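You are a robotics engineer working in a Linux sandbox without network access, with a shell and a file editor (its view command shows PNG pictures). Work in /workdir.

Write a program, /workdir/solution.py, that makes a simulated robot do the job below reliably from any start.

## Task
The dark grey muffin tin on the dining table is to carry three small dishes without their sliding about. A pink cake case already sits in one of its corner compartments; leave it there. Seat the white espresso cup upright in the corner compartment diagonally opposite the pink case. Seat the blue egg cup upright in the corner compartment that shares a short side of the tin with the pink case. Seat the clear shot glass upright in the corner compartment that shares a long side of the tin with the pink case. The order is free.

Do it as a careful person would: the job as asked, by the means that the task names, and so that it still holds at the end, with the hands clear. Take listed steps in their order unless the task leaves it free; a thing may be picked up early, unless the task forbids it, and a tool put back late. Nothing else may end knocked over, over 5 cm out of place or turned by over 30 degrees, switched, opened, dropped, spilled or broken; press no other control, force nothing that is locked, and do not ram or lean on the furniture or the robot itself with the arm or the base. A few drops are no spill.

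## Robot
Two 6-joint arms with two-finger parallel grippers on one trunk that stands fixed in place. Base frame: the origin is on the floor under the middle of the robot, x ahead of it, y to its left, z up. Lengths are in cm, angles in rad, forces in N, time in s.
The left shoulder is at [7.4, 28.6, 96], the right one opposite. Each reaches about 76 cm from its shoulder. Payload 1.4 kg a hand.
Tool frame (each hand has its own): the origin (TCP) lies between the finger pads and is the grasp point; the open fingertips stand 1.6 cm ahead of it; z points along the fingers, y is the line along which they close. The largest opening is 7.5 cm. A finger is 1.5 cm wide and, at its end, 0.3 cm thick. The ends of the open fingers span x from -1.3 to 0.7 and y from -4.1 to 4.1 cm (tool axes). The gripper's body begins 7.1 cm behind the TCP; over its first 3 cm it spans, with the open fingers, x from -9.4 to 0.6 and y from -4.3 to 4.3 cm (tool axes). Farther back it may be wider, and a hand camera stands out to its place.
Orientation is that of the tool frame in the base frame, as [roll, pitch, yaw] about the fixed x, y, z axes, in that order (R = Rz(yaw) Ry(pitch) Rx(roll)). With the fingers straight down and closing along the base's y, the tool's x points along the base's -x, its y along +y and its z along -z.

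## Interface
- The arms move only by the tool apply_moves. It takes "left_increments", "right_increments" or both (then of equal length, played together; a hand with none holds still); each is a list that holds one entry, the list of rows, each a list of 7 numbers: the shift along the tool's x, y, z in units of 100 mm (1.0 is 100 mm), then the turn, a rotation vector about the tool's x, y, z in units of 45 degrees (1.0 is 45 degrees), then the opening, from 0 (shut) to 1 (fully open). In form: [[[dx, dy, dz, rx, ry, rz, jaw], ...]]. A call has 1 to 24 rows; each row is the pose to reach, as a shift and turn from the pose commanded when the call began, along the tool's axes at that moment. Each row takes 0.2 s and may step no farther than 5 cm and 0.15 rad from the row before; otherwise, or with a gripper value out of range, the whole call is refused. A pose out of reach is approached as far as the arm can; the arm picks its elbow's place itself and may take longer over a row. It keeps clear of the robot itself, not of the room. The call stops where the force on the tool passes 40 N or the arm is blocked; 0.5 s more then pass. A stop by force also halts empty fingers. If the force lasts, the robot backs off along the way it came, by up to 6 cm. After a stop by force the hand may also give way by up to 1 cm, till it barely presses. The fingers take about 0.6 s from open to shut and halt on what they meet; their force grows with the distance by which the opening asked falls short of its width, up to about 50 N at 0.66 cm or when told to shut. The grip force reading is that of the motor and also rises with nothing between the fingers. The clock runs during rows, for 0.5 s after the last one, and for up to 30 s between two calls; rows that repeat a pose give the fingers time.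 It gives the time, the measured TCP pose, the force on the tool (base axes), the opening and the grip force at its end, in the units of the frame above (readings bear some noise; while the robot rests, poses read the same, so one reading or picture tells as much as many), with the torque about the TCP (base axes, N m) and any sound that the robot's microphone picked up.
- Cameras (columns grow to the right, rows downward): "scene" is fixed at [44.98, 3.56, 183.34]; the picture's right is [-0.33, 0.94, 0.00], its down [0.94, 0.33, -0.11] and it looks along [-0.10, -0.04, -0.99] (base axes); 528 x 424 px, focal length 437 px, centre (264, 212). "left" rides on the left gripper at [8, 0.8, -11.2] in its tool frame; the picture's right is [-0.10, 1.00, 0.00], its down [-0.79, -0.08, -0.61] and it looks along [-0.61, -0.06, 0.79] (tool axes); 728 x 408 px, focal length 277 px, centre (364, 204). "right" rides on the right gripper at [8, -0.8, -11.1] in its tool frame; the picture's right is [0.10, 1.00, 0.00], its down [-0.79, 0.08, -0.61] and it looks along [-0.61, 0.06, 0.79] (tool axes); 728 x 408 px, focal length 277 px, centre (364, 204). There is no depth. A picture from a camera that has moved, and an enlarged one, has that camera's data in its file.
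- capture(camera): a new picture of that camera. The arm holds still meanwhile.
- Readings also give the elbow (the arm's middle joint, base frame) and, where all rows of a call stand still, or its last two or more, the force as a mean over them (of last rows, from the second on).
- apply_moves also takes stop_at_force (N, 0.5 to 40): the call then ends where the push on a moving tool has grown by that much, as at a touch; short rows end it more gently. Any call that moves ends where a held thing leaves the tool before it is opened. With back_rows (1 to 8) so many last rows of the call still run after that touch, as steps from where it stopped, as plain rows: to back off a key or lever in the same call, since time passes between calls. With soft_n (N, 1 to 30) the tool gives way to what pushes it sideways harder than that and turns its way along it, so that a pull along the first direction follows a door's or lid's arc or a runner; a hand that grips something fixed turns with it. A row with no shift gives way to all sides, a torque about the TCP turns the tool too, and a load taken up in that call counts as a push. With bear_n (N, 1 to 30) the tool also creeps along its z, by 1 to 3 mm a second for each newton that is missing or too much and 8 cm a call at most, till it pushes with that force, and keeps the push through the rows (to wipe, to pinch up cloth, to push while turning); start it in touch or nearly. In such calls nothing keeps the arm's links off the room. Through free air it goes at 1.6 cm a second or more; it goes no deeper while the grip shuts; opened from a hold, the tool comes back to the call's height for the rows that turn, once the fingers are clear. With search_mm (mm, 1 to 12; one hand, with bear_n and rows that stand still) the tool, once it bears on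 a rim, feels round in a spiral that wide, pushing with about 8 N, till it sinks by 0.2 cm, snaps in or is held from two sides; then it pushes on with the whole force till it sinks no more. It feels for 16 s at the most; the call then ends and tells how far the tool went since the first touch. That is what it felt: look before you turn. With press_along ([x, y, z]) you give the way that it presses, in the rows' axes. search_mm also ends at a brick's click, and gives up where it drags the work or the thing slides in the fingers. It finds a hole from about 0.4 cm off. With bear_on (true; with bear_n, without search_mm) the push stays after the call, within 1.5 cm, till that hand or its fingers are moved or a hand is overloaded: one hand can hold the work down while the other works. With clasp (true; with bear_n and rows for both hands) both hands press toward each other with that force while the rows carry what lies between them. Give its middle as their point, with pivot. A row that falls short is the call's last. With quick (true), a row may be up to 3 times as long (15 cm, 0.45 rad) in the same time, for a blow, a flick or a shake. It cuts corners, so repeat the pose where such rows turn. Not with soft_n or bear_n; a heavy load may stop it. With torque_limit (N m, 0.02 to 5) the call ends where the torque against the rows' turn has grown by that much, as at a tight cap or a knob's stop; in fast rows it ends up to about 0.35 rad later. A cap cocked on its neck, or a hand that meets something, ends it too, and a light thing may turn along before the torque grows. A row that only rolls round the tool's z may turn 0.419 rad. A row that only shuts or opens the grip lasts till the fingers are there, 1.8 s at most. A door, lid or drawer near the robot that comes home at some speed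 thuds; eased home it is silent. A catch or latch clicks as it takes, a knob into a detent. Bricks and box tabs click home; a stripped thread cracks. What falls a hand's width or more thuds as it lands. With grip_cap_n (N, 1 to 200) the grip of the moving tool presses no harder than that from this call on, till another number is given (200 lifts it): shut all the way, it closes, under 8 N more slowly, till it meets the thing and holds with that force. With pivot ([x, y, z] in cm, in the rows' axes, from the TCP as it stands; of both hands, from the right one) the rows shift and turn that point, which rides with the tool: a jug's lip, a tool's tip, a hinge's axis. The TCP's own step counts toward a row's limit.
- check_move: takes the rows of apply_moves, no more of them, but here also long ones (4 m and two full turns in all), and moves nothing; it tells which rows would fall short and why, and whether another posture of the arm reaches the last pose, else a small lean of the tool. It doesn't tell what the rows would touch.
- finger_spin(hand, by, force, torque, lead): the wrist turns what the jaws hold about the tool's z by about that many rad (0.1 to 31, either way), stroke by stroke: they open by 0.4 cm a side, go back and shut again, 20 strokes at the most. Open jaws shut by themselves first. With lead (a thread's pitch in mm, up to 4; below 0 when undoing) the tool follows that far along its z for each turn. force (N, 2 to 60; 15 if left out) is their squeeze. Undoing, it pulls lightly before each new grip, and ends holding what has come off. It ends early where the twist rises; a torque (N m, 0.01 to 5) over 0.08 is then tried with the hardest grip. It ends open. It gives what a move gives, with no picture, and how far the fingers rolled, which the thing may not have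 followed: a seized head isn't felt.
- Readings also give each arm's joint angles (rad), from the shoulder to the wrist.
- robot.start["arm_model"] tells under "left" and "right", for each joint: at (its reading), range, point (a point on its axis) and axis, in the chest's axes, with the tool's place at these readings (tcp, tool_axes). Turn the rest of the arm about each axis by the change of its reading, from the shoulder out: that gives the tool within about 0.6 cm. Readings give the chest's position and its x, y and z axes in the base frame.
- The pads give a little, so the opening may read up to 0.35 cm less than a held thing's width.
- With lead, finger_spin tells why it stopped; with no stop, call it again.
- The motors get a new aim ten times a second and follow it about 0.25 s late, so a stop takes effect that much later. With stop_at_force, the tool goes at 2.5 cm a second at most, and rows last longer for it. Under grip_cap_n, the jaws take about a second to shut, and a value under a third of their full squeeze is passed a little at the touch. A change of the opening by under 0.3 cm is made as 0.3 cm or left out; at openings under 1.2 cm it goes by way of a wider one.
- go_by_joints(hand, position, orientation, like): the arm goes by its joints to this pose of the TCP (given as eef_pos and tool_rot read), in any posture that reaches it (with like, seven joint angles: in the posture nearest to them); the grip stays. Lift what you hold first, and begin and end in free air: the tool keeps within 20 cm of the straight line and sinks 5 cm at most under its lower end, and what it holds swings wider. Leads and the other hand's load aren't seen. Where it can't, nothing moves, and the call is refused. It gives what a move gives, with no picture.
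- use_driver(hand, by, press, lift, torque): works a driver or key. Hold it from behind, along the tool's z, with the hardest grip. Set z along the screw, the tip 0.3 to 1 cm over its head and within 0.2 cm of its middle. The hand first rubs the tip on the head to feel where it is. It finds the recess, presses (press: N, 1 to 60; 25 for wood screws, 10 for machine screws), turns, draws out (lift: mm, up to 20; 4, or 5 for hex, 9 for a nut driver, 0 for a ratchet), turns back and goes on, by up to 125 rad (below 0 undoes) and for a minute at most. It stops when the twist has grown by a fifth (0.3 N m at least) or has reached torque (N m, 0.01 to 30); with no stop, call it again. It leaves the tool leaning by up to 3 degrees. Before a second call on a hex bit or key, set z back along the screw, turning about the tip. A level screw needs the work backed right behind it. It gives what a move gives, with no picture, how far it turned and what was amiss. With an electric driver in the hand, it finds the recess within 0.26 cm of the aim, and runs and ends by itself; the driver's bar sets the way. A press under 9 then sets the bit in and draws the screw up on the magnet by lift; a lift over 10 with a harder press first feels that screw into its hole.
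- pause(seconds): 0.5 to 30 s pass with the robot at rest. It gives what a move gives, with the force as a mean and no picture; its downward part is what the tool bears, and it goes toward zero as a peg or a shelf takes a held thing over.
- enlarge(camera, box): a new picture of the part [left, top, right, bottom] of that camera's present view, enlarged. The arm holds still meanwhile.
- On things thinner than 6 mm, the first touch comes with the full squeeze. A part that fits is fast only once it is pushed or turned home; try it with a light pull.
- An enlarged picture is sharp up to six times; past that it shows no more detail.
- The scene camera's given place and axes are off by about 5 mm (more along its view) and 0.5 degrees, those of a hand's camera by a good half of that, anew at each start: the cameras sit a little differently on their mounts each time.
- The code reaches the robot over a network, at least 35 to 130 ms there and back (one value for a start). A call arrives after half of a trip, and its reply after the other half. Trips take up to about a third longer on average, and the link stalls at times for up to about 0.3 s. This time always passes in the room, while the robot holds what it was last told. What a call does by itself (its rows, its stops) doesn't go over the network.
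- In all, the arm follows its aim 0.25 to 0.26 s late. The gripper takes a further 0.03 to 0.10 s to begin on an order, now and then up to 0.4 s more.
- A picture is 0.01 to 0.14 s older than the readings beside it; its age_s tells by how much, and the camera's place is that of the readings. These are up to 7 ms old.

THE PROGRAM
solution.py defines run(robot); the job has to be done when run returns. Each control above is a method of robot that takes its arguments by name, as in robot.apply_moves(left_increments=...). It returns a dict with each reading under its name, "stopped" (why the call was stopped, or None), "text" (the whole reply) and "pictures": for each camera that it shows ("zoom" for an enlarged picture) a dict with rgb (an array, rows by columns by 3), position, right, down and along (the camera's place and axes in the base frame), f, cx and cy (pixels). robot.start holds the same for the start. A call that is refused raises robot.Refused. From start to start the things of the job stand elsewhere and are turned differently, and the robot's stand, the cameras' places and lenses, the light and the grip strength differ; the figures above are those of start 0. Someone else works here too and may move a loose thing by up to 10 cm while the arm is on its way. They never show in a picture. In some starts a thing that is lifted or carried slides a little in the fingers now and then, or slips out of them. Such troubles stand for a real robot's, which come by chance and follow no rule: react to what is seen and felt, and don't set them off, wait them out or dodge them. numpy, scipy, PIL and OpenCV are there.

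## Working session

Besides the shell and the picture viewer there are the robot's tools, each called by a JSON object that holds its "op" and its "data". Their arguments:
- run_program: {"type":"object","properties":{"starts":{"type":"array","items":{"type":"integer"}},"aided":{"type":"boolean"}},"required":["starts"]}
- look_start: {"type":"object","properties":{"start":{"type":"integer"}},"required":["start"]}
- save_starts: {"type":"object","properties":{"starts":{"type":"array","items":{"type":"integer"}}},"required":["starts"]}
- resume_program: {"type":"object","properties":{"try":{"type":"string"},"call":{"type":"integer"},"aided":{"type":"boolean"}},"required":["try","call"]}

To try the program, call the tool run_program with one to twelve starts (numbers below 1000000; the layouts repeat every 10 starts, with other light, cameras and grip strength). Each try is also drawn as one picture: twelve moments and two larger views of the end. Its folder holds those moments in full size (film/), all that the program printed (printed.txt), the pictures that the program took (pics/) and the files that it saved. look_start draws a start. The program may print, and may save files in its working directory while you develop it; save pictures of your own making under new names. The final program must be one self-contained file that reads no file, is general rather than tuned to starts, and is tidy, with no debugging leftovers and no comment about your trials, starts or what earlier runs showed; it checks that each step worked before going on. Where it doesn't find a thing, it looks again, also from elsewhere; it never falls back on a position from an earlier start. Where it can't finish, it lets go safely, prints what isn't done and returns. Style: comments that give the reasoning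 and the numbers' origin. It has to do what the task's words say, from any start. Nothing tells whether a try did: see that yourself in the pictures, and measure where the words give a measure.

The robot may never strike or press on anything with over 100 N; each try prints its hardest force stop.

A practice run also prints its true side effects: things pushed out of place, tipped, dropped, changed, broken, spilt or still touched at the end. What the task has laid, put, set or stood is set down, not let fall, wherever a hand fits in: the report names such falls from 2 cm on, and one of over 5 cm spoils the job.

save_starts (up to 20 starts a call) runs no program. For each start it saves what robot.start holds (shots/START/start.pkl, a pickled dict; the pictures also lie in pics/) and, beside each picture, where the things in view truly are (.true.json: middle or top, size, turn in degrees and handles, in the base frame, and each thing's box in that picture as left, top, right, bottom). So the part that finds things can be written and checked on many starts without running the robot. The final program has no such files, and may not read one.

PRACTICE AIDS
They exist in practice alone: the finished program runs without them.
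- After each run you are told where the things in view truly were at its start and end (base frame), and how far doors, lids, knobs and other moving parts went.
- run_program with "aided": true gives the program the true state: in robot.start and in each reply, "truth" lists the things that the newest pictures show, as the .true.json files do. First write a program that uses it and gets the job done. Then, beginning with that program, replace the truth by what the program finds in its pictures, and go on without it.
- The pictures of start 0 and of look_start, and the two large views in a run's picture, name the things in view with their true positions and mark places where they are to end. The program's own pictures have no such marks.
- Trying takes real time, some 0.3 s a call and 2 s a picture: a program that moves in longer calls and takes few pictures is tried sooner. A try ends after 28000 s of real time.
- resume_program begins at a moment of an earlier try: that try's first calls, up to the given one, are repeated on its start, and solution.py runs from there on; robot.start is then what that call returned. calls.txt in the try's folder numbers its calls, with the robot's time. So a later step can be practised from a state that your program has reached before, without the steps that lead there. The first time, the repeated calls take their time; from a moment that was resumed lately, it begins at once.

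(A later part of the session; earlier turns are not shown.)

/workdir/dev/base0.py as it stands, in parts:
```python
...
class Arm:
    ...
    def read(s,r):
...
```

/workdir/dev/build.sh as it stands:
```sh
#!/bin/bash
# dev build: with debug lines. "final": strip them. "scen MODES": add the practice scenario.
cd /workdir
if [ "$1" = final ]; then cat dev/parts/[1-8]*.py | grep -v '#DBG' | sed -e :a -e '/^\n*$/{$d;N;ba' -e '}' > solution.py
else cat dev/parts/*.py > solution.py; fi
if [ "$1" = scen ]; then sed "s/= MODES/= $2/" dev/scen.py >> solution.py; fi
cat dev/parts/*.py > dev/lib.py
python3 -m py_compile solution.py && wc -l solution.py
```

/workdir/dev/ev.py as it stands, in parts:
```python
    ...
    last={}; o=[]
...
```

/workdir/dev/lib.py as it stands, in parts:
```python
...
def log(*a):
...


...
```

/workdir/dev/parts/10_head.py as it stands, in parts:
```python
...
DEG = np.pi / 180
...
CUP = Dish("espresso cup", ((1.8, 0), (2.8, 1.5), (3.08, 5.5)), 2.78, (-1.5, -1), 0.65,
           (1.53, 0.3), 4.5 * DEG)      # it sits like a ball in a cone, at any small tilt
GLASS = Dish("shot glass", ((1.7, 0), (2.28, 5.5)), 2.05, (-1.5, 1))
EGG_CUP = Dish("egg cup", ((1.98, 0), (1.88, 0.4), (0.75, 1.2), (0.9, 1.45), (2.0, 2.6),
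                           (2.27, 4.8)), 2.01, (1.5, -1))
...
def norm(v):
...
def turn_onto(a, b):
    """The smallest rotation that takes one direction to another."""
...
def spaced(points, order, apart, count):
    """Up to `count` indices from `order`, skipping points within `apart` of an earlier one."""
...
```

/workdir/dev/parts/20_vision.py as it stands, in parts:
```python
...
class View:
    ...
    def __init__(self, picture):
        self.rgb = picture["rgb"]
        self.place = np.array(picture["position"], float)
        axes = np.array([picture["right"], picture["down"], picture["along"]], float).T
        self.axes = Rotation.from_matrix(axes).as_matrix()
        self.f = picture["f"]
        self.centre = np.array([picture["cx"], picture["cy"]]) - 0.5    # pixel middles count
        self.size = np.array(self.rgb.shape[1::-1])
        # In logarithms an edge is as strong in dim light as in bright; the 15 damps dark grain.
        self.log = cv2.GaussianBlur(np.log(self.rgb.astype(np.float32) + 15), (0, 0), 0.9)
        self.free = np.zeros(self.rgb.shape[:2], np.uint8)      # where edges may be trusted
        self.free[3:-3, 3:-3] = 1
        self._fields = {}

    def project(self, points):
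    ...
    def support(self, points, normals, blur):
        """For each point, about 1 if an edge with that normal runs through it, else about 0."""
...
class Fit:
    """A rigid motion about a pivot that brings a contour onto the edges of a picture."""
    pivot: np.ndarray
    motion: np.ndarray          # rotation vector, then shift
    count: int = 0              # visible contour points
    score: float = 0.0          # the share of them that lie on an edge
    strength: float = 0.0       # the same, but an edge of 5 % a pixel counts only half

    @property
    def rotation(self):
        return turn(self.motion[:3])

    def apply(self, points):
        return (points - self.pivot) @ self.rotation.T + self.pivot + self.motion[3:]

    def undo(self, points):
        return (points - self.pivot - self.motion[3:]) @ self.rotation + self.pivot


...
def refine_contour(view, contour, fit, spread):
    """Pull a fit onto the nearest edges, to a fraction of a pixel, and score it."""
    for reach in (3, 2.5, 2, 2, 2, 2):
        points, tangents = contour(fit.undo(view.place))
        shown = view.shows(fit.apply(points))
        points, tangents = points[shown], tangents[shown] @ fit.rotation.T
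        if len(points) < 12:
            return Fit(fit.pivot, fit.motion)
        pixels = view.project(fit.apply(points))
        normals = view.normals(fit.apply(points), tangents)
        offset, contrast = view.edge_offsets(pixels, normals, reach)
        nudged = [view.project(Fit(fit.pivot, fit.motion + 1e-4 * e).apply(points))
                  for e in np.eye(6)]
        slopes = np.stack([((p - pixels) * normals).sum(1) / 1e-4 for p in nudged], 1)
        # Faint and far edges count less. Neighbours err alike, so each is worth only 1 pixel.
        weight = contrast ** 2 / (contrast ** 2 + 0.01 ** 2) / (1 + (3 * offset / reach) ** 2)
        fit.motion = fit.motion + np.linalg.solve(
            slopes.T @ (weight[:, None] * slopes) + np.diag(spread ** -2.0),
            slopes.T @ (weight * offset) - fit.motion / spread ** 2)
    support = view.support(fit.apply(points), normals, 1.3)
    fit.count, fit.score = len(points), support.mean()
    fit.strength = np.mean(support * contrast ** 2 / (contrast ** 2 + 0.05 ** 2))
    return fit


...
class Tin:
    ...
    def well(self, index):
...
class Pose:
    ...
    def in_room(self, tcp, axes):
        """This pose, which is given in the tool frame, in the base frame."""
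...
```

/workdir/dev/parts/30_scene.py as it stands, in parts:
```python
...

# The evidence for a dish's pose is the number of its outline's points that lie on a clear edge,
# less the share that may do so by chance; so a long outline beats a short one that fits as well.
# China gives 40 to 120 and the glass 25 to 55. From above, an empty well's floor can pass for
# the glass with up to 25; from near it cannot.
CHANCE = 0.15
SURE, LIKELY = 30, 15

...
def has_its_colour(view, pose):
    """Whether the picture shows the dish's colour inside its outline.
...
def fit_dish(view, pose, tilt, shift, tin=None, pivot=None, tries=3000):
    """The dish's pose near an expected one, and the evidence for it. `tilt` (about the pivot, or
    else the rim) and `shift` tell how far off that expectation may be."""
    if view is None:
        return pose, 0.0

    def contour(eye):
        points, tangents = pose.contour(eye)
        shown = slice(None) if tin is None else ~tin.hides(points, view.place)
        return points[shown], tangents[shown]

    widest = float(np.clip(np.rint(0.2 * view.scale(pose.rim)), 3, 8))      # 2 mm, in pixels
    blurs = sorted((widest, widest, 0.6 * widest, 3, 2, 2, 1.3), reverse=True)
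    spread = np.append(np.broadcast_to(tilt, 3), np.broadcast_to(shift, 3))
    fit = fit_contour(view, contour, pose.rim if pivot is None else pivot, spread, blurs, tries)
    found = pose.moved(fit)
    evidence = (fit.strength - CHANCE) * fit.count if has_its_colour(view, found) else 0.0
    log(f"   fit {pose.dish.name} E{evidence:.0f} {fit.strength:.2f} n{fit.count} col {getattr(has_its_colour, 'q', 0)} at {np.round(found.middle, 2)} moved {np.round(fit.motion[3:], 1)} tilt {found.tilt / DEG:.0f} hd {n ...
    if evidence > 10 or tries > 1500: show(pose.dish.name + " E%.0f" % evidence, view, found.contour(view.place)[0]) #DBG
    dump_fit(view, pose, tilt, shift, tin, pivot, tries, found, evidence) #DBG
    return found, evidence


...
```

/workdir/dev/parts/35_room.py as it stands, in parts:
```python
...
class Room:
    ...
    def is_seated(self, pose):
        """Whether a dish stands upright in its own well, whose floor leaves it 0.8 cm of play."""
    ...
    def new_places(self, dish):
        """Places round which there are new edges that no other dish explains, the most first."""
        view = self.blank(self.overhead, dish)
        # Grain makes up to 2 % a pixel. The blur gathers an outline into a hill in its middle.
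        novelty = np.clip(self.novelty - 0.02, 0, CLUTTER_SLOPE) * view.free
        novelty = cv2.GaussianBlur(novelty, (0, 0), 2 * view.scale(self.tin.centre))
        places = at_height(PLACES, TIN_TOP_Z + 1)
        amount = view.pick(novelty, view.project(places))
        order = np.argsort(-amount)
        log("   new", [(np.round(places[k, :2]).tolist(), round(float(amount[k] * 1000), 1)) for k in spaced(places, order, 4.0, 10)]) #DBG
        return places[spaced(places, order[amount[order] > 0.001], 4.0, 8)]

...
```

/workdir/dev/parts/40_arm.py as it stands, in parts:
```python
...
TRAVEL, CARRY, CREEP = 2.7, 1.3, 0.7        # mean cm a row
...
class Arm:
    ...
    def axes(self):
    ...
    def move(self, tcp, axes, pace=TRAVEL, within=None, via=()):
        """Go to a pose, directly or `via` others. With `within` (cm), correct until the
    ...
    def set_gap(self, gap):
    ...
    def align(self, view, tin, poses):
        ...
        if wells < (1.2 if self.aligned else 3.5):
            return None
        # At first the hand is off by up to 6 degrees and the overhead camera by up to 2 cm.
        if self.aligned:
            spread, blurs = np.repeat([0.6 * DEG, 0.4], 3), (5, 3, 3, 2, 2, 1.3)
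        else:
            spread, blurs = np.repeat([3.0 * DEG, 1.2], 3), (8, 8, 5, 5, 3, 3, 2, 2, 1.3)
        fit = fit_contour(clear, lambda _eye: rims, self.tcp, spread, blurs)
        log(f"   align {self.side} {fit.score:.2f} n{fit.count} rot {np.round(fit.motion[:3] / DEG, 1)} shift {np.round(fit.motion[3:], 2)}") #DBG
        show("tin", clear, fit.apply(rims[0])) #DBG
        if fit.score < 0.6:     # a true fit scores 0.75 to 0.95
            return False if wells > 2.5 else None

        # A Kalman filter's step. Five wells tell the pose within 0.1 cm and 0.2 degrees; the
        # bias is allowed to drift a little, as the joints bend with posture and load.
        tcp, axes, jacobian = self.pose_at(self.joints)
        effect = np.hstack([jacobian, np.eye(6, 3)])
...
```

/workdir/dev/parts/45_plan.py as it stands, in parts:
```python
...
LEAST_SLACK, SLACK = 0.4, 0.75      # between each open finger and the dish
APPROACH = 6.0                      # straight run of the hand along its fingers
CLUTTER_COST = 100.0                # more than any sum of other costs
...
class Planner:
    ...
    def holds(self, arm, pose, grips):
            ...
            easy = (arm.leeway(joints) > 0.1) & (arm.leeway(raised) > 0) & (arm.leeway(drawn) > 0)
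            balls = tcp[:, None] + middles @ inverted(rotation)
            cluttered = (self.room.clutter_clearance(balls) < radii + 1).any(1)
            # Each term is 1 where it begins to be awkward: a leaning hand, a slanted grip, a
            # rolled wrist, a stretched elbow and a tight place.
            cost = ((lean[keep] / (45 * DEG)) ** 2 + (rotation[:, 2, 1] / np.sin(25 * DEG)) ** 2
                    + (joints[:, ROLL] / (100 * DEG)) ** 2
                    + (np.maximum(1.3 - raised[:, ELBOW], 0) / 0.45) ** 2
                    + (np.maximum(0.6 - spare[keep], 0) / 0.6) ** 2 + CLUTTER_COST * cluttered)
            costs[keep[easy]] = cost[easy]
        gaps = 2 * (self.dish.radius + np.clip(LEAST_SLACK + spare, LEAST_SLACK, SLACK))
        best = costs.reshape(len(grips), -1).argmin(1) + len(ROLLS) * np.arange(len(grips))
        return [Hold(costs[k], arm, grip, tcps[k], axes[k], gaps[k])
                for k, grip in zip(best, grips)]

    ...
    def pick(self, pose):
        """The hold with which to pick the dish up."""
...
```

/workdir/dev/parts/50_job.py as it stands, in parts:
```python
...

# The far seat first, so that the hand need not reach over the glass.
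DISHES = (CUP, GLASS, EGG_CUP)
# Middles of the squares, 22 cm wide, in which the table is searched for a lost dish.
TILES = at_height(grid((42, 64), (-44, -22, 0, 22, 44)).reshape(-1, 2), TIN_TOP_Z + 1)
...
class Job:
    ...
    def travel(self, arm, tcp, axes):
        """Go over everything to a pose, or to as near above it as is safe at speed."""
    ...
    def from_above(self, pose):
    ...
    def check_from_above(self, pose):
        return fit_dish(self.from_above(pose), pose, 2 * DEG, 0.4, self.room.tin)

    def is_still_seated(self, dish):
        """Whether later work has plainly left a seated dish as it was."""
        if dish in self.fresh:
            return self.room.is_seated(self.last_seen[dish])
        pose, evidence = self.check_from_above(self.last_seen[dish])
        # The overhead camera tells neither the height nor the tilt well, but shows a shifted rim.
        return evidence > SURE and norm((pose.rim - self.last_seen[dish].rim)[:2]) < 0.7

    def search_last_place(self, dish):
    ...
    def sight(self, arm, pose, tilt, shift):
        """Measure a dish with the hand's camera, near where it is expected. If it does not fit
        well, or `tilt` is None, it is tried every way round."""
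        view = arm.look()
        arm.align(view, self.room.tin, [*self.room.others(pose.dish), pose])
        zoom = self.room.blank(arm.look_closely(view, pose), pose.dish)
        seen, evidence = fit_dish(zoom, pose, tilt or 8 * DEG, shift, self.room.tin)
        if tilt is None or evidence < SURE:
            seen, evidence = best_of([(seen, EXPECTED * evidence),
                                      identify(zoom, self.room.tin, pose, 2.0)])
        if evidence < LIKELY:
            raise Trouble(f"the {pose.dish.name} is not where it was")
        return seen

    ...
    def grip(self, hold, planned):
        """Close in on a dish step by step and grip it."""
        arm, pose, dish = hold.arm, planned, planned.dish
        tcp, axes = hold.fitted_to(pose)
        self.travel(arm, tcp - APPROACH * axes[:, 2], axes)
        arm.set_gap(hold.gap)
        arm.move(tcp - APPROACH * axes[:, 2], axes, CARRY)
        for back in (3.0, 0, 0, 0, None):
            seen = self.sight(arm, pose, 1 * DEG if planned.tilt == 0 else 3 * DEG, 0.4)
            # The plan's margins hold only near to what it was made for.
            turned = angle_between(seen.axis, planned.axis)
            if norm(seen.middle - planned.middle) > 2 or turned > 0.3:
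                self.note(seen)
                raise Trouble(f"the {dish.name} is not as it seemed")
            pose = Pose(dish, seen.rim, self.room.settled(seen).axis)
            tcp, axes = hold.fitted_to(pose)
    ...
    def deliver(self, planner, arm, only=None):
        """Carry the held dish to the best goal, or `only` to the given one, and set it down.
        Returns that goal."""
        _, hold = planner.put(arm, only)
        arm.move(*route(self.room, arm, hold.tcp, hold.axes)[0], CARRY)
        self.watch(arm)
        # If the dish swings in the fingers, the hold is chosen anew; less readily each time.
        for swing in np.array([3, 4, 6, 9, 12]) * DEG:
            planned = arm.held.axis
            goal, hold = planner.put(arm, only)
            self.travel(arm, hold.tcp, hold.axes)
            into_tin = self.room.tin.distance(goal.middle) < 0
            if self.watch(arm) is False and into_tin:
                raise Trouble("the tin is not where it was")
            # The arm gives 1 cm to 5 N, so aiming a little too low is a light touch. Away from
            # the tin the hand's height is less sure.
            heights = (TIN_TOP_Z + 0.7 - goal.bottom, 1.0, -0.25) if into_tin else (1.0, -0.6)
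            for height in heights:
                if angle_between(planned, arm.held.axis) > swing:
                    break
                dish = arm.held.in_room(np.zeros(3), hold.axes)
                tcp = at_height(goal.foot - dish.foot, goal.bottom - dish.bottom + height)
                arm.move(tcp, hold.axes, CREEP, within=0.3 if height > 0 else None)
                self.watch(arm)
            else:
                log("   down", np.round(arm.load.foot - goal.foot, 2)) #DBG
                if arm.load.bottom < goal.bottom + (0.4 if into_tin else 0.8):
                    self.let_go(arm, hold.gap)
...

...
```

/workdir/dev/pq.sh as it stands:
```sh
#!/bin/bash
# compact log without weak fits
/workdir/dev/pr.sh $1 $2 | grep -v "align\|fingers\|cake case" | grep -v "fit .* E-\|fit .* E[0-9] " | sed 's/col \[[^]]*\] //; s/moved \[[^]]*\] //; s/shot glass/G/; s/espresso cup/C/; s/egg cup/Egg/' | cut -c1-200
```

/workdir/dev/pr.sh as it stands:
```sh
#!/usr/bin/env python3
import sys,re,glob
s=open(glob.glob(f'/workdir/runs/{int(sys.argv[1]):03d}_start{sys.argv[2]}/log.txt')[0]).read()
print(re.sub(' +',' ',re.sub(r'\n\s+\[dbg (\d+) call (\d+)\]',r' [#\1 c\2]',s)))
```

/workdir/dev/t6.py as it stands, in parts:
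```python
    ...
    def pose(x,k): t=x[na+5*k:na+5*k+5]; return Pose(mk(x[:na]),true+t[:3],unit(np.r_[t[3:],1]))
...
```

```bash
cd /workdir && python3 - <<'EOF'
def edit(p, *pairs):
    p='/workdir/dev/parts/'+p
    s=open(p).read()
    for a,b in pairs:
        assert s.count(a)==1,(p,a,s.count(a))
        s=s.replace(a,b)
    open(p,'w').write(s)
edit('20_vision.py',
('''        self.free[3:-3, 3:-3] = 1
''','''        self.free[3:-3, 3:-3] = 1
        self.glare = cv2.erode(self.rgb.min(2), np.ones((7, 7))) > 245      # burnt out to white
'''),
('''    count: int = 0              # visible contour points
    score: float = 0.0          # the share of them that lie on an edge
    strength: float = 0.0       # the same, but an edge of 5 % a pixel counts only half
''','''    score: float = 0.0          # the share of the visible contour points that lie on an edge
    evidence: float = 0.0       # how many more of them lie on a clear one than would by chance
'''),
('''    fit.count, fit.score = len(points), support.mean()
    fit.strength = np.mean(support * contrast ** 2 / (contrast ** 2 + 0.05 ** 2))
''','''    fit.score = support.mean()
    # An edge of 5 % a pixel is half clear. Chance finds one for 15 % of points, except in glare.
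    fit.evidence = np.sum(support * contrast ** 2 / (contrast ** 2 + 0.05 ** 2)
                          - 0.15 * ~view.pick(view.glare, pixels))
'''))
edit('30_scene.py',
('''# The evidence for a dish's pose is the number of its outline's points that lie on a clear edge,
# less the share that may do so by chance; so a long outline beats a short one that fits as well.
# China gives 40 to 120 and the glass 25 to 55. From above, an empty well's floor can pass for
# the glass with up to 25; from near it cannot.
CHANCE = 0.15
''','''# Levels of a fit's evidence. China gives 40 to 120, or 20 in glare, and the glass 25 to 55. From
# above, an empty well's floor can pass for the glass with up to 25; from near it cannot.
'''),
('''    evidence = (fit.strength - CHANCE) * fit.count if has_its_colour(view, found) else 0.0
''','''    evidence = fit.evidence if has_its_colour(view, found) else 0.0
'''),
('''{fit.strength:.2f} n{fit.count} col''','''{fit.score:.2f} col'''))
edit('40_arm.py',(''' n{fit.count} rot''',''' w{wells:.1f} rot'''))
edit('45_plan.py',
('''(np.maximum(0.6 - spare[keep], 0) / 0.6) ** 2 + CLUTTER_COST''','''(np.maximum(0.6 - spare[keep], 0) / 0.35) ** 2 + CLUTTER_COST'''),
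('''        gaps = 2 * (self.dish.radius + np.clip(LEAST_SLACK + spare, LEAST_SLACK, SLACK))
''','''        # Spare room is shared between the fingers' inner and outer sides.
        gaps = 2 * (self.dish.radius + np.clip(LEAST_SLACK + spare / 2, LEAST_SLACK, SLACK))
'''))
edit('50_job.py',
('''# The far seat first, so that the hand need not reach over the glass.
DISHES = (CUP, GLASS, EGG_CUP)
''','''# The cup comes last: it hangs in its well by its round shoulder, and a jolt of the tin tilts it.
DISHES = (EGG_CUP, GLASS, CUP)
'''),
('''        return fit_dish(self.from_above(pose), pose, 2 * DEG, 0.4, self.room.tin)
''','''        return fit_dish(self.from_above(pose), pose, 2 * DEG, (0.4, 0.4, 0.1), self.room.tin)
'''),
('''        # The overhead camera tells neither the height nor the tilt well, but shows a shifted rim.
        return evidence > SURE and norm((pose.rim - self.last_seen[dish].rim)[:2]) < 0.7
''','''        return evidence > SURE and self.room.is_seated(pose)
'''),
('''        seen, evidence = fit_dish(zoom, pose, tilt or 8 * DEG, shift, self.room.tin)
''','''        seen, evidence = fit_dish(zoom, pose, tilt or 8 * DEG, (shift, shift, 0.25), self.room.tin)
'''),
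('''        self.travel(arm, tcp - APPROACH * axes[:, 2], axes)
        arm.set_gap(hold.gap)
        arm.move(tcp - APPROACH * axes[:, 2], axes, CARRY)
''','''        start = tcp - APPROACH * axes[:, 2]
        self.travel(arm, start, axes)
        arm.set_gap(hold.gap)
        if norm(start - arm.tcp) > 1:
            arm.move(start, axes, CARRY)
'''),
('''        # If the dish swings in the fingers, the hold is chosen anew; less readily each time.
        for swing in np.array([3, 4, 6, 9, 12]) * DEG:
''','''        # The hand makes up for a small swing of the dish between the fingers. After a larger one
        # the hold is chosen anew, less readily each time.
        for swing in np.array([5, 6, 8, 10, 12]) * DEG:
'''),
('''                dish = arm.held.in_room(np.zeros(3), hold.axes)
''','''                axes = hold.axes @ turn_onto(arm.held.axis, planned)
                dish = arm.held.in_room(np.zeros(3), axes)
'''),
('''                arm.move(tcp, hold.axes, CREEP, within=0.3 if height > 0 else None)
''','''                arm.move(tcp, axes, CREEP, within=0.3 if height > 0 else None)
'''))
edit('35_room.py',('''log("   new", [(np.round(places[k, :2]).tolist(), round(float(amount[k] * 1000), 1)) for k in spaced(places, order, 4.0, 10)]) #DBG''','''log("   new", [(np.round(places[k, :2]).tolist(), round(float(amount[k] * 1000), 1)) for k in spaced(places, order, 4.0, 12) if amount[k] > 0.0003]) #DBG'''))
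EOF
cat > /workdir/dev/ed.py <<'EOF'
def edit(p, *pairs):
    p='/workdir/dev/parts/'+p
    s=open(p).read()
    for a,b in pairs:
        assert s.count(a)==1,(p,a,s.count(a))
        s=s.replace(a,b)
    open(p,'w').write(s)
EOF
dev/build.sh; grep -n "count\b" dev/parts/20_vision.py | head -20
```

```text
1789 solution.py
12:        self.centre = np.array([picture["cx"], picture["cy"]]) - 0.5    # pixel middles count
73:        texture cancel out. Faint edges count nearly as much as strong ones: a white cup on a
148:        count = max(view.shows(fit.apply(points)).sum(), 20)
151:        merit = view.support(moved, normals, blur).sum(1) / count
175:        # Faint and far edges count less. Neighbours err alike, so each is worth only 1 pixel.
190:def ring(radius, count):
192:    angles = np.arange(count) * 2 * np.pi / count
196:def segment(a, b, count):
197:    share = (np.arange(count)[:, None] + 0.5) / count
198:    return a + share * (b - a), np.tile(unit(b - a), (count, 1))
206:    return joined(segment(a * side, b * side, count)
208:                  for a, b, count in zip(FINGER_OUTLINE, FINGER_OUTLINE[1:], (6, 10, 2, 8, 8)))
347:            count = int(np.ceil(7 * (heights[k + 1] - heights[k])))
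352:                                     radii[k + 1] * out + heights[k + 1] * UP, count))
```

{"op": "run_program", "data": {"starts": [50,51,52,53,54,55,56,57,58,59,2,17], "aided": true}}

```text
start 50: the program ran to its end; ended at 230 s after 182 calls; force stops 0; side effects: none; picture: runs/021_start50/film.png
truly, at the start (base frame, cm): espresso cup middle [48.4, -28.3, 78.8], turned -71.0 degrees; muffin tin top [57.3, -17.0, 76.5], turned -90.0 degrees; egg cup middle [51.1, 31.4, 78.4], turned -68.0 degrees; muffin tin top [57.3, 7.0, 76.5], turned -90.0 degrees; shot glass middle [36.9, -27.0, 78.8], turned 161.0 degrees; muffin tin top [40.7, -17.0, 76.4], turned -90.0 degrees; cake case middle [40.7, 7.0, 78.1], turned -90.0 degrees; muffin tin middle [49.0, -5.0, 77.7], turned -90.0 degrees
truly, at the end (base frame, cm): espresso cup middle [57.3, -16.9, 79.9], turned -126.0 degrees; muffin tin top [57.4, -16.9, 76.5], turned -90.0 degrees; egg cup middle [57.2, 6.9, 78.9], turned -97.0 degrees; muffin tin top [57.3, 7.1, 76.5], turned -90.0 degrees; shot glass middle [40.5, -17.3, 79.2], turned 177.0 degrees; muffin tin top [40.7, -17.0, 76.4], turned -90.0 degrees
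Starting afresh, as stopped in row 9 (right hand): the held thing left the tool; the commanded pose is now the measured one.
Starting afresh, as stopped in row 7 (right hand): the held thing left the tool; the commanded pose is now the measured one.

start 51: the program ran to its end; ended at 167 s after 136 calls; force stops 0; side effects: none; picture: runs/021_start51/film.png
truly, at the start (base frame, cm): espresso cup middle [46.0, -29.0, 78.8], turned -90.0 degrees; muffin tin top [52.3, -17.0, 76.5], turned -90.0 degrees; egg cup middle [44.1, 19.1, 78.4], turned 95.0 degrees; muffin tin top [52.3, 7.0, 76.5], turned -90.0 degrees; shot glass middle [38.1, -30.1, 78.8], turned -90.0 degrees; muffin tin top [35.7, -17.0, 76.4], turned -90.0 degrees; cake case middle [35.7, 7.0, 78.1], turned -90.0 degrees; muffin tin middle [44.0, -5.0, 77.7], turned -90.0 degrees
truly, at the end (base frame, cm): espresso cup middle [52.4, -17.0, 79.9], turned -86.0 degrees; muffin tin top [52.4, -17.0, 76.5], turned -90.0 degrees; egg cup middle [52.5, 6.9, 78.9], turned 80.0 degrees; muffin tin top [52.3, 7.0, 76.5], turned -90.0 degrees; shot glass middle [35.5, -17.2, 79.2], turned -62.0 degrees; muffin tin top [35.7, -17.1, 76.4], turned -90.0 degrees

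start 52: the program ran to its end; ended at 157 s after 133 calls; force stops 0; side effects: none; picture: runs/021_start52/film.png
truly, at the start (base frame, cm): espresso cup middle [49.5, -27.2, 78.8], turned -7.0 degrees; muffin tin top [57.3, -17.0, 76.5], turned -90.0 degrees; egg cup middle [54.2, 25.1, 78.4], turned 67.0 degrees; muffin tin top [57.3, 7.0, 76.5], turned -90.0 degrees; shot glass middle [38.2, -30.4, 78.8], turned 142.0 degrees; muffin tin top [40.7, -17.0, 76.4], turned -90.0 degrees; cake case middle [40.7, 7.0, 78.1], turned -90.0 degrees; muffin tin middle [49.0, -5.0, 77.7], turned -90.0 degrees
truly, at the end (base frame, cm): espresso cup middle [57.3, -17.0, 79.9], turned 8.0 degrees; muffin tin top [57.3, -17.0, 76.6], turned -90.0 degrees; egg cup middle [57.2, 7.0, 79.0], turned 38.0 degrees; muffin tin top [57.3, 7.0, 76.6], turned -90.0 degrees; shot glass middle [40.3, -17.3, 79.2], turned 157.0 degrees; muffin tin top [40.7, -17.0, 76.4], turned -90.0 degrees

start 53: the program ran to its end; ended at 180 s after 148 calls; force stops 0; side effects: none; picture: runs/021_start53/film.png
truly, at the start (base frame, cm): espresso cup middle [50.4, -28.3, 78.8], turned 94.0 degrees; muffin tin top [57.3, -17.0, 76.5], turned -90.0 degrees; egg cup middle [43.2, 24.0, 78.4], turned -103.0 degrees; muffin tin top [57.3, 7.0, 76.5], turned -90.0 degrees; shot glass middle [36.9, -27.9, 78.8], turned -173.0 degrees; muffin tin top [40.7, -17.0, 76.4], turned -90.0 degrees; cake case middle [40.7, 7.0, 78.1], turned -90.0 degrees; muffin tin middle [49.0, -5.0, 77.7], turned -90.0 degrees
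truly, at the end (base frame, cm): espresso cup middle [57.3, -17.0, 79.9], turned 109.0 degrees; muffin tin top [57.3, -17.0, 76.5], turned -90.0 degrees; egg cup middle [57.5, 6.9, 78.9], turned -116.0 degrees; muffin tin top [57.3, 7.0, 76.5], turned -90.0 degrees; shot glass middle [40.4, -17.1, 79.2], turned -158.0 degrees; muffin tin top [40.7, -17.0, 76.4], turned -90.0 degrees
Starting afresh, as the egg cup is not where it was.

start 54: the program ran to its end; ended at 158 s after 132 calls; force stops 0; side effects: none; picture: runs/021_start54/film.png
truly, at the start (base frame, cm): espresso cup middle [46.0, -28.2, 78.8], turned 49.0 degrees; muffin tin top [52.3, -17.0, 76.5], turned -90.0 degrees; egg cup middle [48.7, 32.4, 78.4], turned 135.0 degrees; muffin tin top [52.3, 7.0, 76.5], turned -90.0 degrees; shot glass middle [32.9, -30.1, 78.8], turned -16.0 degrees; muffin tin top [35.7, -17.0, 76.4], turned -90.0 degrees; cake case middle [35.7, 7.0, 78.1], turned -90.0 degrees; muffin tin middle [44.0, -5.0, 77.7], turned -90.0 degrees
truly, at the end (base frame, cm): espresso cup middle [52.3, -17.0, 79.9], turned 62.0 degrees; muffin tin top [52.3, -17.0, 76.5], turned -90.0 degrees; egg cup middle [52.3, 6.9, 78.9], turned 104.0 degrees; muffin tin top [52.3, 7.0, 76.5], turned -90.0 degrees; shot glass middle [35.4, -17.2, 79.2], turned 14.0 degrees; muffin tin top [35.7, -17.0, 76.4], turned -90.0 degrees

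start 55: the program ran to its end; ended at 170 s after 131 calls; force stops 0; side effects: none; picture: runs/021_start55/film.png
truly, at the start (base frame, cm): espresso cup middle [39.0, -23.0, 78.8], turned 85.0 degrees; muffin tin top [52.3, -12.0, 76.5], turned -90.0 degrees; egg cup middle [45.1, 36.9, 78.4], turned -1.0 degrees; muffin tin top [52.3, 12.0, 76.5], turned -90.0 degrees; shot glass middle [34.2, -30.4, 78.8], turned -87.0 degrees; muffin tin top [35.7, -12.0, 76.4], turned -90.0 degrees; cake case middle [35.7, 12.0, 78.1], turned -90.0 degrees; muffin tin middle [44.0, 0.0, 77.7], turned -90.0 degrees
truly, at the end (base frame, cm): espresso cup middle [52.3, -12.0, 79.9], turned 87.0 degrees; muffin tin top [52.4, -12.0, 76.5], turned -90.0 degrees; egg cup middle [52.3, 12.1, 78.9], turned -44.0 degrees; muffin tin top [52.3, 12.0, 76.5], turned -90.0 degrees; shot glass middle [35.6, -12.0, 79.2], turned -55.0 degrees; muffin tin top [35.7, -12.0, 76.4], turned -90.0 degrees

start 56: the program ran to its end; ended at 157 s after 131 calls; force stops 0; side effects: none; picture: runs/021_start56/film.png
truly, at the start (base frame, cm): espresso cup middle [49.7, -27.9, 78.8], turned -25.0 degrees; muffin tin top [57.3, -17.0, 76.5], turned -90.0 degrees; egg cup middle [49.8, 18.5, 78.4], turned -174.0 degrees; muffin tin top [57.3, 7.0, 76.5], turned -90.0 degrees; shot glass middle [39.4, -33.0, 78.8], turned 104.0 degrees; muffin tin top [40.7, -17.0, 76.4], turned -90.0 degrees; cake case middle [40.7, 7.0, 78.1], turned -90.0 degrees; muffin tin middle [49.0, -5.0, 77.7], turned -90.0 degrees
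truly, at the end (base frame, cm): espresso cup middle [57.3, -17.0, 79.9], turned -10.0 degrees; muffin tin top [57.3, -17.0, 76.5], turned -90.0 degrees; egg cup middle [57.4, 7.0, 78.9], turned 172.0 degrees; muffin tin top [57.3, 7.0, 76.5], turned -90.0 degrees; shot glass middle [40.6, -17.1, 79.2], turned 134.0 degrees; muffin tin top [40.7, -17.0, 76.4], turned -90.0 degrees

start 57: the program ran to its end; ended at 200 s after 154 calls; force stops 0; side effects: none; picture: runs/021_start57/film.png
truly, at the start (base frame, cm): espresso cup middle [52.1, -28.9, 78.8], turned 97.0 degrees; muffin tin top [62.3, -17.0, 76.5], turned -90.0 degrees; egg cup middle [54.4, 29.4, 78.4], turned -28.0 degrees; muffin tin top [62.3, 7.0, 76.5], turned -90.0 degrees; shot glass middle [44.5, -34.0, 78.8], turned 80.0 degrees; muffin tin top [45.7, -17.0, 76.4], turned -90.0 degrees; cake case middle [45.7, 7.0, 78.1], turned -90.0 degrees; muffin tin middle [54.0, -5.0, 77.7], turned -90.0 degrees
truly, at the end (base frame, cm): espresso cup middle [62.4, -17.0, 79.9], turned 112.0 degrees; muffin tin top [62.3, -17.0, 76.5], turned -90.0 degrees; egg cup middle [62.4, 6.9, 78.9], turned -81.0 degrees; muffin tin top [62.3, 7.0, 76.5], turned -90.0 degrees; shot glass middle [45.3, -17.0, 79.2], turned 95.0 degrees; muffin tin top [45.7, -17.0, 76.4], turned -90.0 degrees
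Starting afresh, as the egg cup is not where it was.

start 58: the program ran to its end; ended at 158 s after 132 calls; force stops 0; side effects: none; picture: runs/021_start58/film.png
truly, at the start (base frame, cm): espresso cup middle [51.0, -29.0, 78.8], turned -90.0 degrees; muffin tin top [57.3, -17.0, 76.5], turned -90.0 degrees; egg cup middle [42.0, 32.2, 78.4], turned -100.0 degrees; muffin tin top [57.3, 7.0, 76.5], turned -90.0 degrees; shot glass middle [38.5, -35.2, 78.8], turned 155.0 degrees; muffin tin top [40.7, -17.0, 76.4], turned -90.0 degrees; cake case middle [40.7, 7.0, 78.1], turned -90.0 degrees; muffin tin middle [49.0, -5.0, 77.7], turned -90.0 degrees
truly, at the end (base frame, cm): espresso cup middle [57.3, -17.0, 79.9], turned -71.0 degrees; muffin tin top [57.3, -17.0, 76.5], turned -90.0 degrees; egg cup middle [57.3, 6.9, 78.9], turned -130.0 degrees; muffin tin top [57.2, 7.0, 76.5], turned -90.0 degrees; shot glass middle [40.6, -16.9, 79.2], turned -159.0 degrees; muffin tin top [40.6, -17.0, 76.4], turned -90.0 degrees

start 59: the program ran to its end; ended at 181 s after 137 calls; force stops 0; side effects: none; picture: runs/021_start59/film.png
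truly, at the start (base frame, cm): espresso cup middle [48.8, -26.9, 78.8], turned 90.0 degrees; muffin tin top [57.3, -17.0, 76.5], turned -90.0 degrees; egg cup middle [42.7, 30.1, 78.4], turned -47.0 degrees; muffin tin top [57.3, 7.0, 76.5], turned -90.0 degrees; shot glass middle [41.2, -29.7, 78.8], turned -95.0 degrees; muffin tin top [40.7, -17.0, 76.4], turned -90.0 degrees; cake case middle [40.7, 7.0, 78.1], turned -90.0 degrees; muffin tin middle [49.0, -5.0, 77.7], turned -90.0 degrees
truly, at the end (base frame, cm): espresso cup middle [57.3, -16.9, 79.9], turned 119.0 degrees; muffin tin top [57.3, -16.9, 76.5], turned -90.0 degrees; egg cup middle [57.1, 7.3, 78.9], turned -75.0 degrees; muffin tin top [57.2, 7.1, 76.5], turned -90.0 degrees; shot glass middle [40.8, -17.0, 79.2], turned -87.0 degrees; muffin tin top [40.7, -17.0, 76.4], turned -90.0 degrees

start 2: the program ran to its end; ended at 260 s after 192 calls; force stops 0; side effects: none; picture: runs/021_start2/film.png
truly, at the start (base frame, cm): espresso cup middle [49.5, -27.2, 78.8], turned -7.0 degrees; muffin tin top [57.3, -17.0, 76.5], turned -90.0 degrees; egg cup middle [54.2, 25.1, 78.4], turned 67.0 degrees; muffin tin top [57.3, 7.0, 76.5], turned -90.0 degrees; shot glass middle [38.2, -30.4, 78.8], turned 142.0 degrees; muffin tin top [40.7, -17.0, 76.4], turned -90.0 degrees; cake case middle [40.7, 7.0, 78.1], turned -90.0 degrees; muffin tin middle [49.0, -5.0, 77.7], turned -90.0 degrees
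truly, at the end (base frame, cm): espresso cup middle [57.3, -17.0, 79.9], turned 40.0 degrees; muffin tin top [57.3, -17.0, 76.5], turned -90.0 degrees; egg cup middle [57.1, 6.9, 78.9], turned 146.0 degrees; muffin tin top [57.3, 7.0, 76.5], turned -90.0 degrees; shot glass middle [40.9, -17.1, 79.2], turned 161.0 degrees; muffin tin top [40.6, -17.0, 76.4], turned -90.0 degrees
Starting afresh, as stopped in row 11 (left hand): the held thing left the tool; the commanded pose is now the measured one.
Starting afresh, as stopped in row 14 (right hand): the held thing left the tool; the commanded pose is now the measured one.
Starting afresh, as stopped in row 7 (right hand): the held thing left the tool; the commanded pose is now the measured one.

start 17: the program ran to its end; ended at 200 s after 158 calls; force stops 0; side effects: none; picture: runs/021_start17/film.png
truly, at the start (base frame, cm): espresso cup middle [52.1, -28.9, 78.8], turned 97.0 degrees; muffin tin top [62.3, -17.0, 76.5], turned -90.0 degrees; egg cup middle [54.4, 29.4, 78.4], turned -28.0 degrees; muffin tin top [62.3, 7.0, 76.5], turned -90.0 degrees; shot glass middle [44.5, -34.0, 78.8], turned 80.0 degrees; muffin tin top [45.7, -17.0, 76.4], turned -90.0 degrees; cake case middle [45.7, 7.0, 78.1], turned -90.0 degrees; muffin tin middle [54.0, -5.0, 77.7], turned -90.0 degrees
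truly, at the end (base frame, cm): espresso cup middle [62.3, -17.0, 79.9], turned 112.0 degrees; muffin tin top [62.3, -17.1, 76.5], turned -90.0 degrees; egg cup middle [62.5, 7.0, 78.9], turned -56.0 degrees; muffin tin top [62.3, 6.9, 76.5], turned -90.0 degrees; shot glass middle [45.6, -16.9, 79.2], turned 95.0 degrees; muffin tin top [45.6, -17.0, 76.4], turned -90.0 degrees
Starting afresh, as stopped in row 7 (left hand): the held thing left the tool; the commanded pose is now the measured one.
```

```bash
cd /workdir; rm -rf dev/parts_v3; cp -r dev/parts dev/parts_v3; python3 dev/ev.py 21; dev/pq.sh 21 52 | grep "TRUTH\|PLAN\|down\|ADVANCE" | tail -50
```

```text
== 021_start17
A:egg gap 4.44 [egg cup [54.4, 29.5, 78.4]/0->[57.2, 30.7, 78.4]/0 c24] <STOPPED stopped in row 7 (left hand): the held thing left the tool c24 3.24 7.5> <TROUBLE stopped in row 7 (left hand): the held thing left the tool> A:egg gap 4.44 A:shot gap 4.32 A:espresso gap 6.02 | END {'espresso': 1}
== 021_start2
A:egg gap 4.46 <STOPPED stopped in row 11 (left hand): the held thing left the tool c27 1.72 7.5> <TROUBLE stopped in row 11 (left hand): the held thing left the tool> A:egg gap 4.42 A:shot gap 4.28 <STOPPED stopped in row 14 (right hand): the held thing left the tool c105 7.5 1.32> <TROUBLE stopped in row 14 (right hand): the held thing left the tool> A:shot A:espresso gap 5.96 [espresso cup [49.4, -27.2, 78.8]/0->[49.9, -27.1, 79.1]/13 c142] <STOPPED stopped in row 7 (right hand): the held thing left the tool c142 7.5 5.08> [espresso cup [49.9, -27.1, 79.1]/13->[49.1, -27.0, 78.8]/0 c143] <TROUBLE stopped in row 7 (right hand): the held thing left the tool> A:espresso gap 6.0 | END {}
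== 021_start50
A:egg gap 4.45 A:shot gap 4.38 A:espresso gap 6.05 <STOPPED stopped in row 9 (right hand): the held thing left the tool c110 7.46 2.18> <TROUBLE stopped in row 9 (right hand): the held thing left the tool> A:espresso gap 6.02 <STOPPED stopped in row 7 (right hand): the held thing left the tool c134 7.46 2.85> <TROUBLE stopped in row 7 (right hand): the held thing left the tool> A:espresso gap 5.98 | END {'espresso': 1}
== 021_start51
A:egg gap 4.48 A:shot gap 4.4 A:espresso gap 6.05 | END {'espresso': 1}
== 021_start52
A:egg gap 4.45 A:shot gap 4.22 A:espresso gap 5.92 | END {'espresso': 1, 'egg': 1, 'shot': 1, 'cake': 1, 'muffin': 1}
== 021_start53
A:egg [egg cup [43.2, 24.0, 78.4]/0->[46.5, 19.3, 78.4]/0 c12] [egg cup [46.5, 19.3, 78.4]/0->[47.5, 18.0, 78.4]/0 c13] <TROUBLE the egg cup is not where it was> A:egg gap 4.49 A:shot gap 4.34 A:espresso gap 6.02 | END {}
== 021_start54
A:egg gap 4.45 A:shot gap 4.4 A:espresso gap 6.0 | END {'espresso': 1}
== 021_start55
A:egg gap 4.42 A:shot gap 4.38 A:espresso gap 5.83 | END {}
== 021_start56
A:egg gap 4.45 A:shot gap 4.26 A:espresso gap 6.01 | END {}
== 021_start57
A:egg [egg cup [54.4, 29.4, 78.4]/0->[47.4, 35.5, 78.4]/0 c12] <TROUBLE the egg cup is not where it was> A:egg gap 4.48 A:shot gap 4.34 A:espresso gap 6.01 A:shot | END {}
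== 021_start58
A:egg gap 4.44 A:shot gap 4.36 A:espresso gap 6.03 | END {'espresso': 2}
== 021_start59
A:egg gap 4.43 [egg cup [42.4, 30.1, 82.9]/0->[52.6, 20.8, 82.4]/5 c27] A:shot gap 4.4 A:espresso gap 5.86 | END {'espresso': 1}
 TRUTH C [49.5, -27.2, 78.8] tilt 0 c0
 TRUTH Egg [54.2, 25.1, 78.4] tilt 0 c0
 TRUTH G [38.2, -30.4, 78.8] tilt 0 c0
 TRUTH muffin tin [49.0, -5.0, 77.7] tilt 0 c0
ADVANCE Egg
 PLAN stage 0 cost 1.8 goal [56.9 6.6 78.8] tilt 0 left grip [-0.2 0. -0. ] pitch 35 z [ 0.57 -0. -0.82] y [0. 1. 0.] gap 6.0
 PLAN stage 0 cost 0.9 goal [56.9 6.6 78.8] tilt 0 left grip [-0.2 0. -0.1] pitch 35 z [ 0.5 -0.29 -0.82] y [0.5 0.87 0. ] gap 5.8
 TRUTH Egg [53.6, 25.2, 82.4] tilt 2 c23
 PLAN stage 0 cost 0.9 goal [56.9 6.6 78.8] tilt 0 left grip [ 0.1 -0. -0.1] pitch 36 z [ 0.51 -0.29 -0.81] y [ 0.5 0.87 -0. ] gap 5.8
 TRUTH Egg [56.8, 7.3, 82.6] tilt 1 c26
 TRUTH Egg [57.3, 7.0, 82.4] tilt 1 c29
 TRUTH Egg [56.9, 7.0, 79.7] tilt 0 c32
 TRUTH Egg [57.5, 6.8, 80.1] tilt 1 c33
 TRUTH Egg [57.0, 7.0, 79.4] tilt 0 c34
 TRUTH Egg [57.2, 7.0, 79.0] tilt 1 c37
 down [-0.01 -0.01 0.06]
 TRUTH Egg [57.3, 7.0, 78.9] tilt 0 c41
ADVANCE G
 PLAN stage 0 cost 0.1 goal [ 40.6 -17.6 79.2] tilt 0 right grip [ 0. 0. -0.7] pitch 0 z [ 0. 0. -1.] y [0. 1. 0.] gap 6.1
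 PLAN stage 0 cost 0.1 goal [ 40.6 -17.6 79.2] tilt 0 right grip [-0. 0. -0.7] pitch 0 z [ 0. 0. -1.] y [-0.26 0.97 0. ] gap 5.9
 TRUTH G [38.3, -30.4, 83.7] tilt 0 c67
 PLAN stage 0 cost 0.3 goal [ 40.6 -17.6 79.2] tilt 0 right grip [-0.2 0. -0.8] pitch 0 z [ 0. -0.01 -1. ] y [-0.26 0.97 -0.01] gap 5.8
 TRUTH G [40.3, -17.1, 83.4] tilt 0 c70
 TRUTH G [40.3, -17.1, 83.5] tilt 0 c71
 TRUTH G [40.4, -17.1, 83.5] tilt 0 c72
 TRUTH G [40.3, -17.1, 82.5] tilt 3 c73
 TRUTH G [40.3, -17.1, 82.9] tilt 3 c74
 TRUTH G [40.4, -17.1, 80.2] tilt 3 c77
 TRUTH G [40.3, -17.2, 79.2] tilt 2 c80
 down [-0.27 -0.16 0.02]
 TRUTH G [40.2, -17.3, 79.3] tilt 1 c83
 TRUTH G [40.3, -17.3, 79.2] tilt 0 c84
ADVANCE C
 PLAN stage 0 cost 0.6 goal [ 57.2 -17.4 79.9] tilt 0 right grip [-0.4 0. -0.6] pitch 25 z [ 0.42 -0. -0.91] y [0. 1. 0.] gap 7.7
 TRUTH C [49.5, -27.3, 78.8] tilt 0 c107
 PLAN stage 0 cost 0.3 goal [ 57.2 -17.4 79.9] tilt 0 right grip [-0.6 0. -0.7] pitch 25 z [ 0.41 0.11 -0.91] y [-0.26 0.97 0. ] gap 7.6
 TRUTH C [49.0, -27.3, 83.2] tilt 1 c108
 PLAN stage 0 cost 0.3 goal [ 57.2 -17.4 79.9] tilt 0 right grip [-0.5 -0. -0.8] pitch 25 z [ 0.41 0.11 -0.9 ] y [-0.26 0.97 -0. ] gap 7.5
 TRUTH C [56.8, -17.4, 83.4] tilt 1 c111
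 TRUTH C [57.0, -17.3, 82.7] tilt 0 c114
 TRUTH C [57.2, -17.1, 82.6] tilt 0 c115
 TRUTH C [57.4, -16.9, 81.0] tilt 1 c118
 TRUTH C [57.4, -17.0, 79.9] tilt 1 c121
 TRUTH Egg [57.2, 7.0, 78.9] tilt 0 c121
 down [ 0.07 -0.06 0.05]
 TRUTH C [57.3, -17.0, 79.9] tilt 1 c124
 TRUTH Egg [57.2, 7.0, 79.0] tilt 0 c124
 TRUTH Egg [57.2, 7.0, 79.0] tilt 1 c125
 TRUTH G [40.3, -17.3, 79.2] tilt 1 c125
 TRUTH muffin tin [49.0, -5.0, 77.7] tilt 1 c125
```

```bash
cd /workdir/dev; cat > t14.py <<'EOF'
import json,glob,sys,numpy as np
np.set_printoptions(precision=4,suppress=True,linewidth=200)
rows=[]
for d in sorted(glob.glob('/workdir/runs/021_*'))+sorted(glob.glob('/workdir/runs/020_*')):
    R=[json.loads(l) for l in open(d+'/joints.jsonl')]
    for i,r in enumerate(R):
        side,held,within,before,goal,cmd,after=r
        rows.append((d,side,held,within,*map(np.array,(before,goal,cmd,after))))
# lag = cmd-after by joint as function of travel
for j in range(6):
    print('joint',j)
    for held in (False,True):
        X=np.array([(r[7][j]-r[4][j], r[6][j]-r[7][j]) for r in rows if bool(r[2])==held and r[1]=='right'])
        out=[]
        for lo,hi in ((-9,-.2),(-.2,-.05),(-.05,-.015),(-.015,-.002),(.002,.015),(.015,.05),(.05,.2),(.2,9)):
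            m=(X[:,0]>lo)&(X[:,0]<=hi)
            out.append(f'{X[m,1].mean()*1e3:6.1f}±{X[m,1].std()*1e3:3.1f}({m.sum():3d})' if m.sum()>2 else ' '*15)
        print('  ',held,*out)
EOF
python3 t14.py
```

```text
joint 0
   False   -4.2±2.8( 72)   -3.3±3.7(  8)   -4.4±1.9(  8)   -2.4±2.9( 55)    2.1±1.9( 59)    2.9±1.6(  7)                    3.8±2.3( 48)
   True                                                   -2.0±2.3( 39)    1.2±2.8( 46)                    3.6±1.0( 10)    3.0±2.6( 29)
joint 1
   False  -10.1±3.6( 78)  -14.2±3.9( 65)  -16.1±2.4( 14)  -12.0±2.5(  8)    7.8±2.2(  8)   11.2±3.0( 23)   11.3±2.5( 64)   10.7±4.0( 69)
   True                  -18.4±3.7( 42)  -15.9±5.9( 12)  -19.8±3.8( 18)    9.8±3.1( 47)    9.1±4.1( 60)    9.9±2.7( 23)    9.3±2.8( 23)
joint 2
   False   -8.5±7.1( 54)   -7.6±4.9( 43)   -8.1±5.0( 32)   -7.9±4.6( 19)    4.1±3.6( 17)    3.1±5.6( 26)    4.4±4.5( 55)    6.4±4.1( 93)
   True  -13.8±5.9( 29)   -9.4±4.8( 52)   -6.1±7.1( 13)   -7.6±7.0( 21)    4.4±4.3( 39)    1.6±6.8( 60)    3.3±5.9( 21)                
joint 3
   False   -5.1±3.7( 63)   -3.4±4.7(115)    0.2±4.5(  8)   -1.9±4.8( 11)    1.6±4.4( 10)    3.5±3.0( 13)    4.9±4.2( 74)    4.2±3.8( 42)
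   True                   -5.6±7.1( 51)  -10.4±6.4( 66)   -8.8±6.0( 20)   -5.3±7.5( 11)   -0.2±7.4( 11)    2.9±5.2( 62)    1.6±5.3( 18)
joint 4
   False   -7.8±5.6(  3)   -5.0±3.5( 56)   -2.5±4.0( 14)   -3.1±3.7( 51)    3.8±2.4( 59)    5.4±2.5( 27)    6.8±2.5( 43)                
   True                                   -5.4±1.7( 14)   -3.0±3.3( 59)    3.3±2.8( 67)                                                
joint 5
   False   -3.0±4.0( 55)   -3.3±2.2( 10)   -2.5±2.9( 12)   -3.1±3.1( 47)    3.8±2.6( 44)    5.8±2.6( 23)    5.6±2.3( 16)    4.3±3.2( 56)
   True   -4.0±0.9(  3)   -4.5±2.4( 13)   -4.6±2.4(  6)   -2.5±2.7( 60)    3.2±2.5( 60)                    5.2±2.2(  8)                
```

View /workdir/runs/021_start52/film.png

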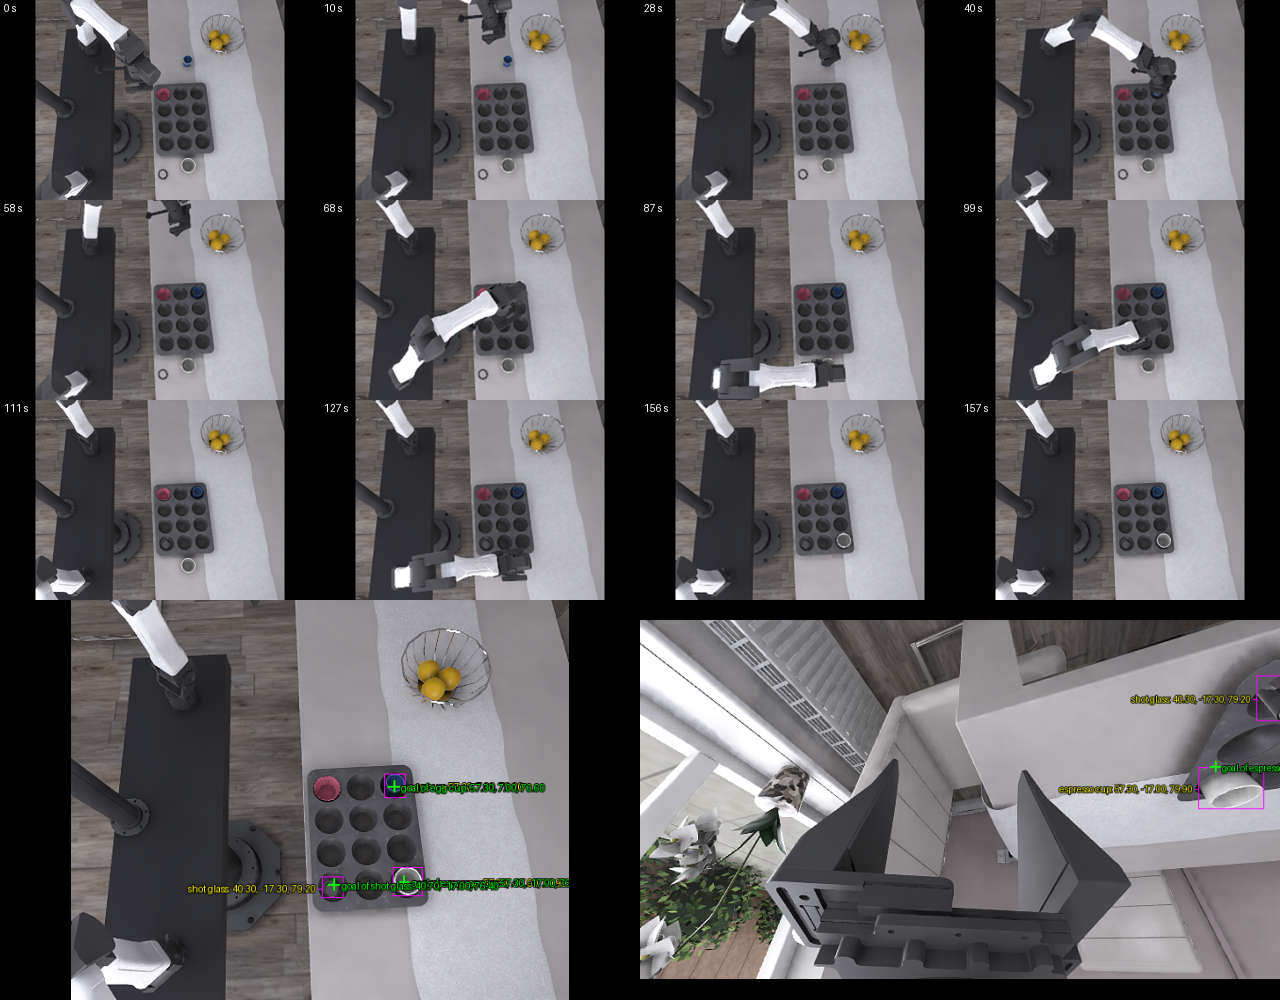

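```bash
cd /workdir; dev/build.sh scen "['table']"
```

```text
1835 solution.py
```

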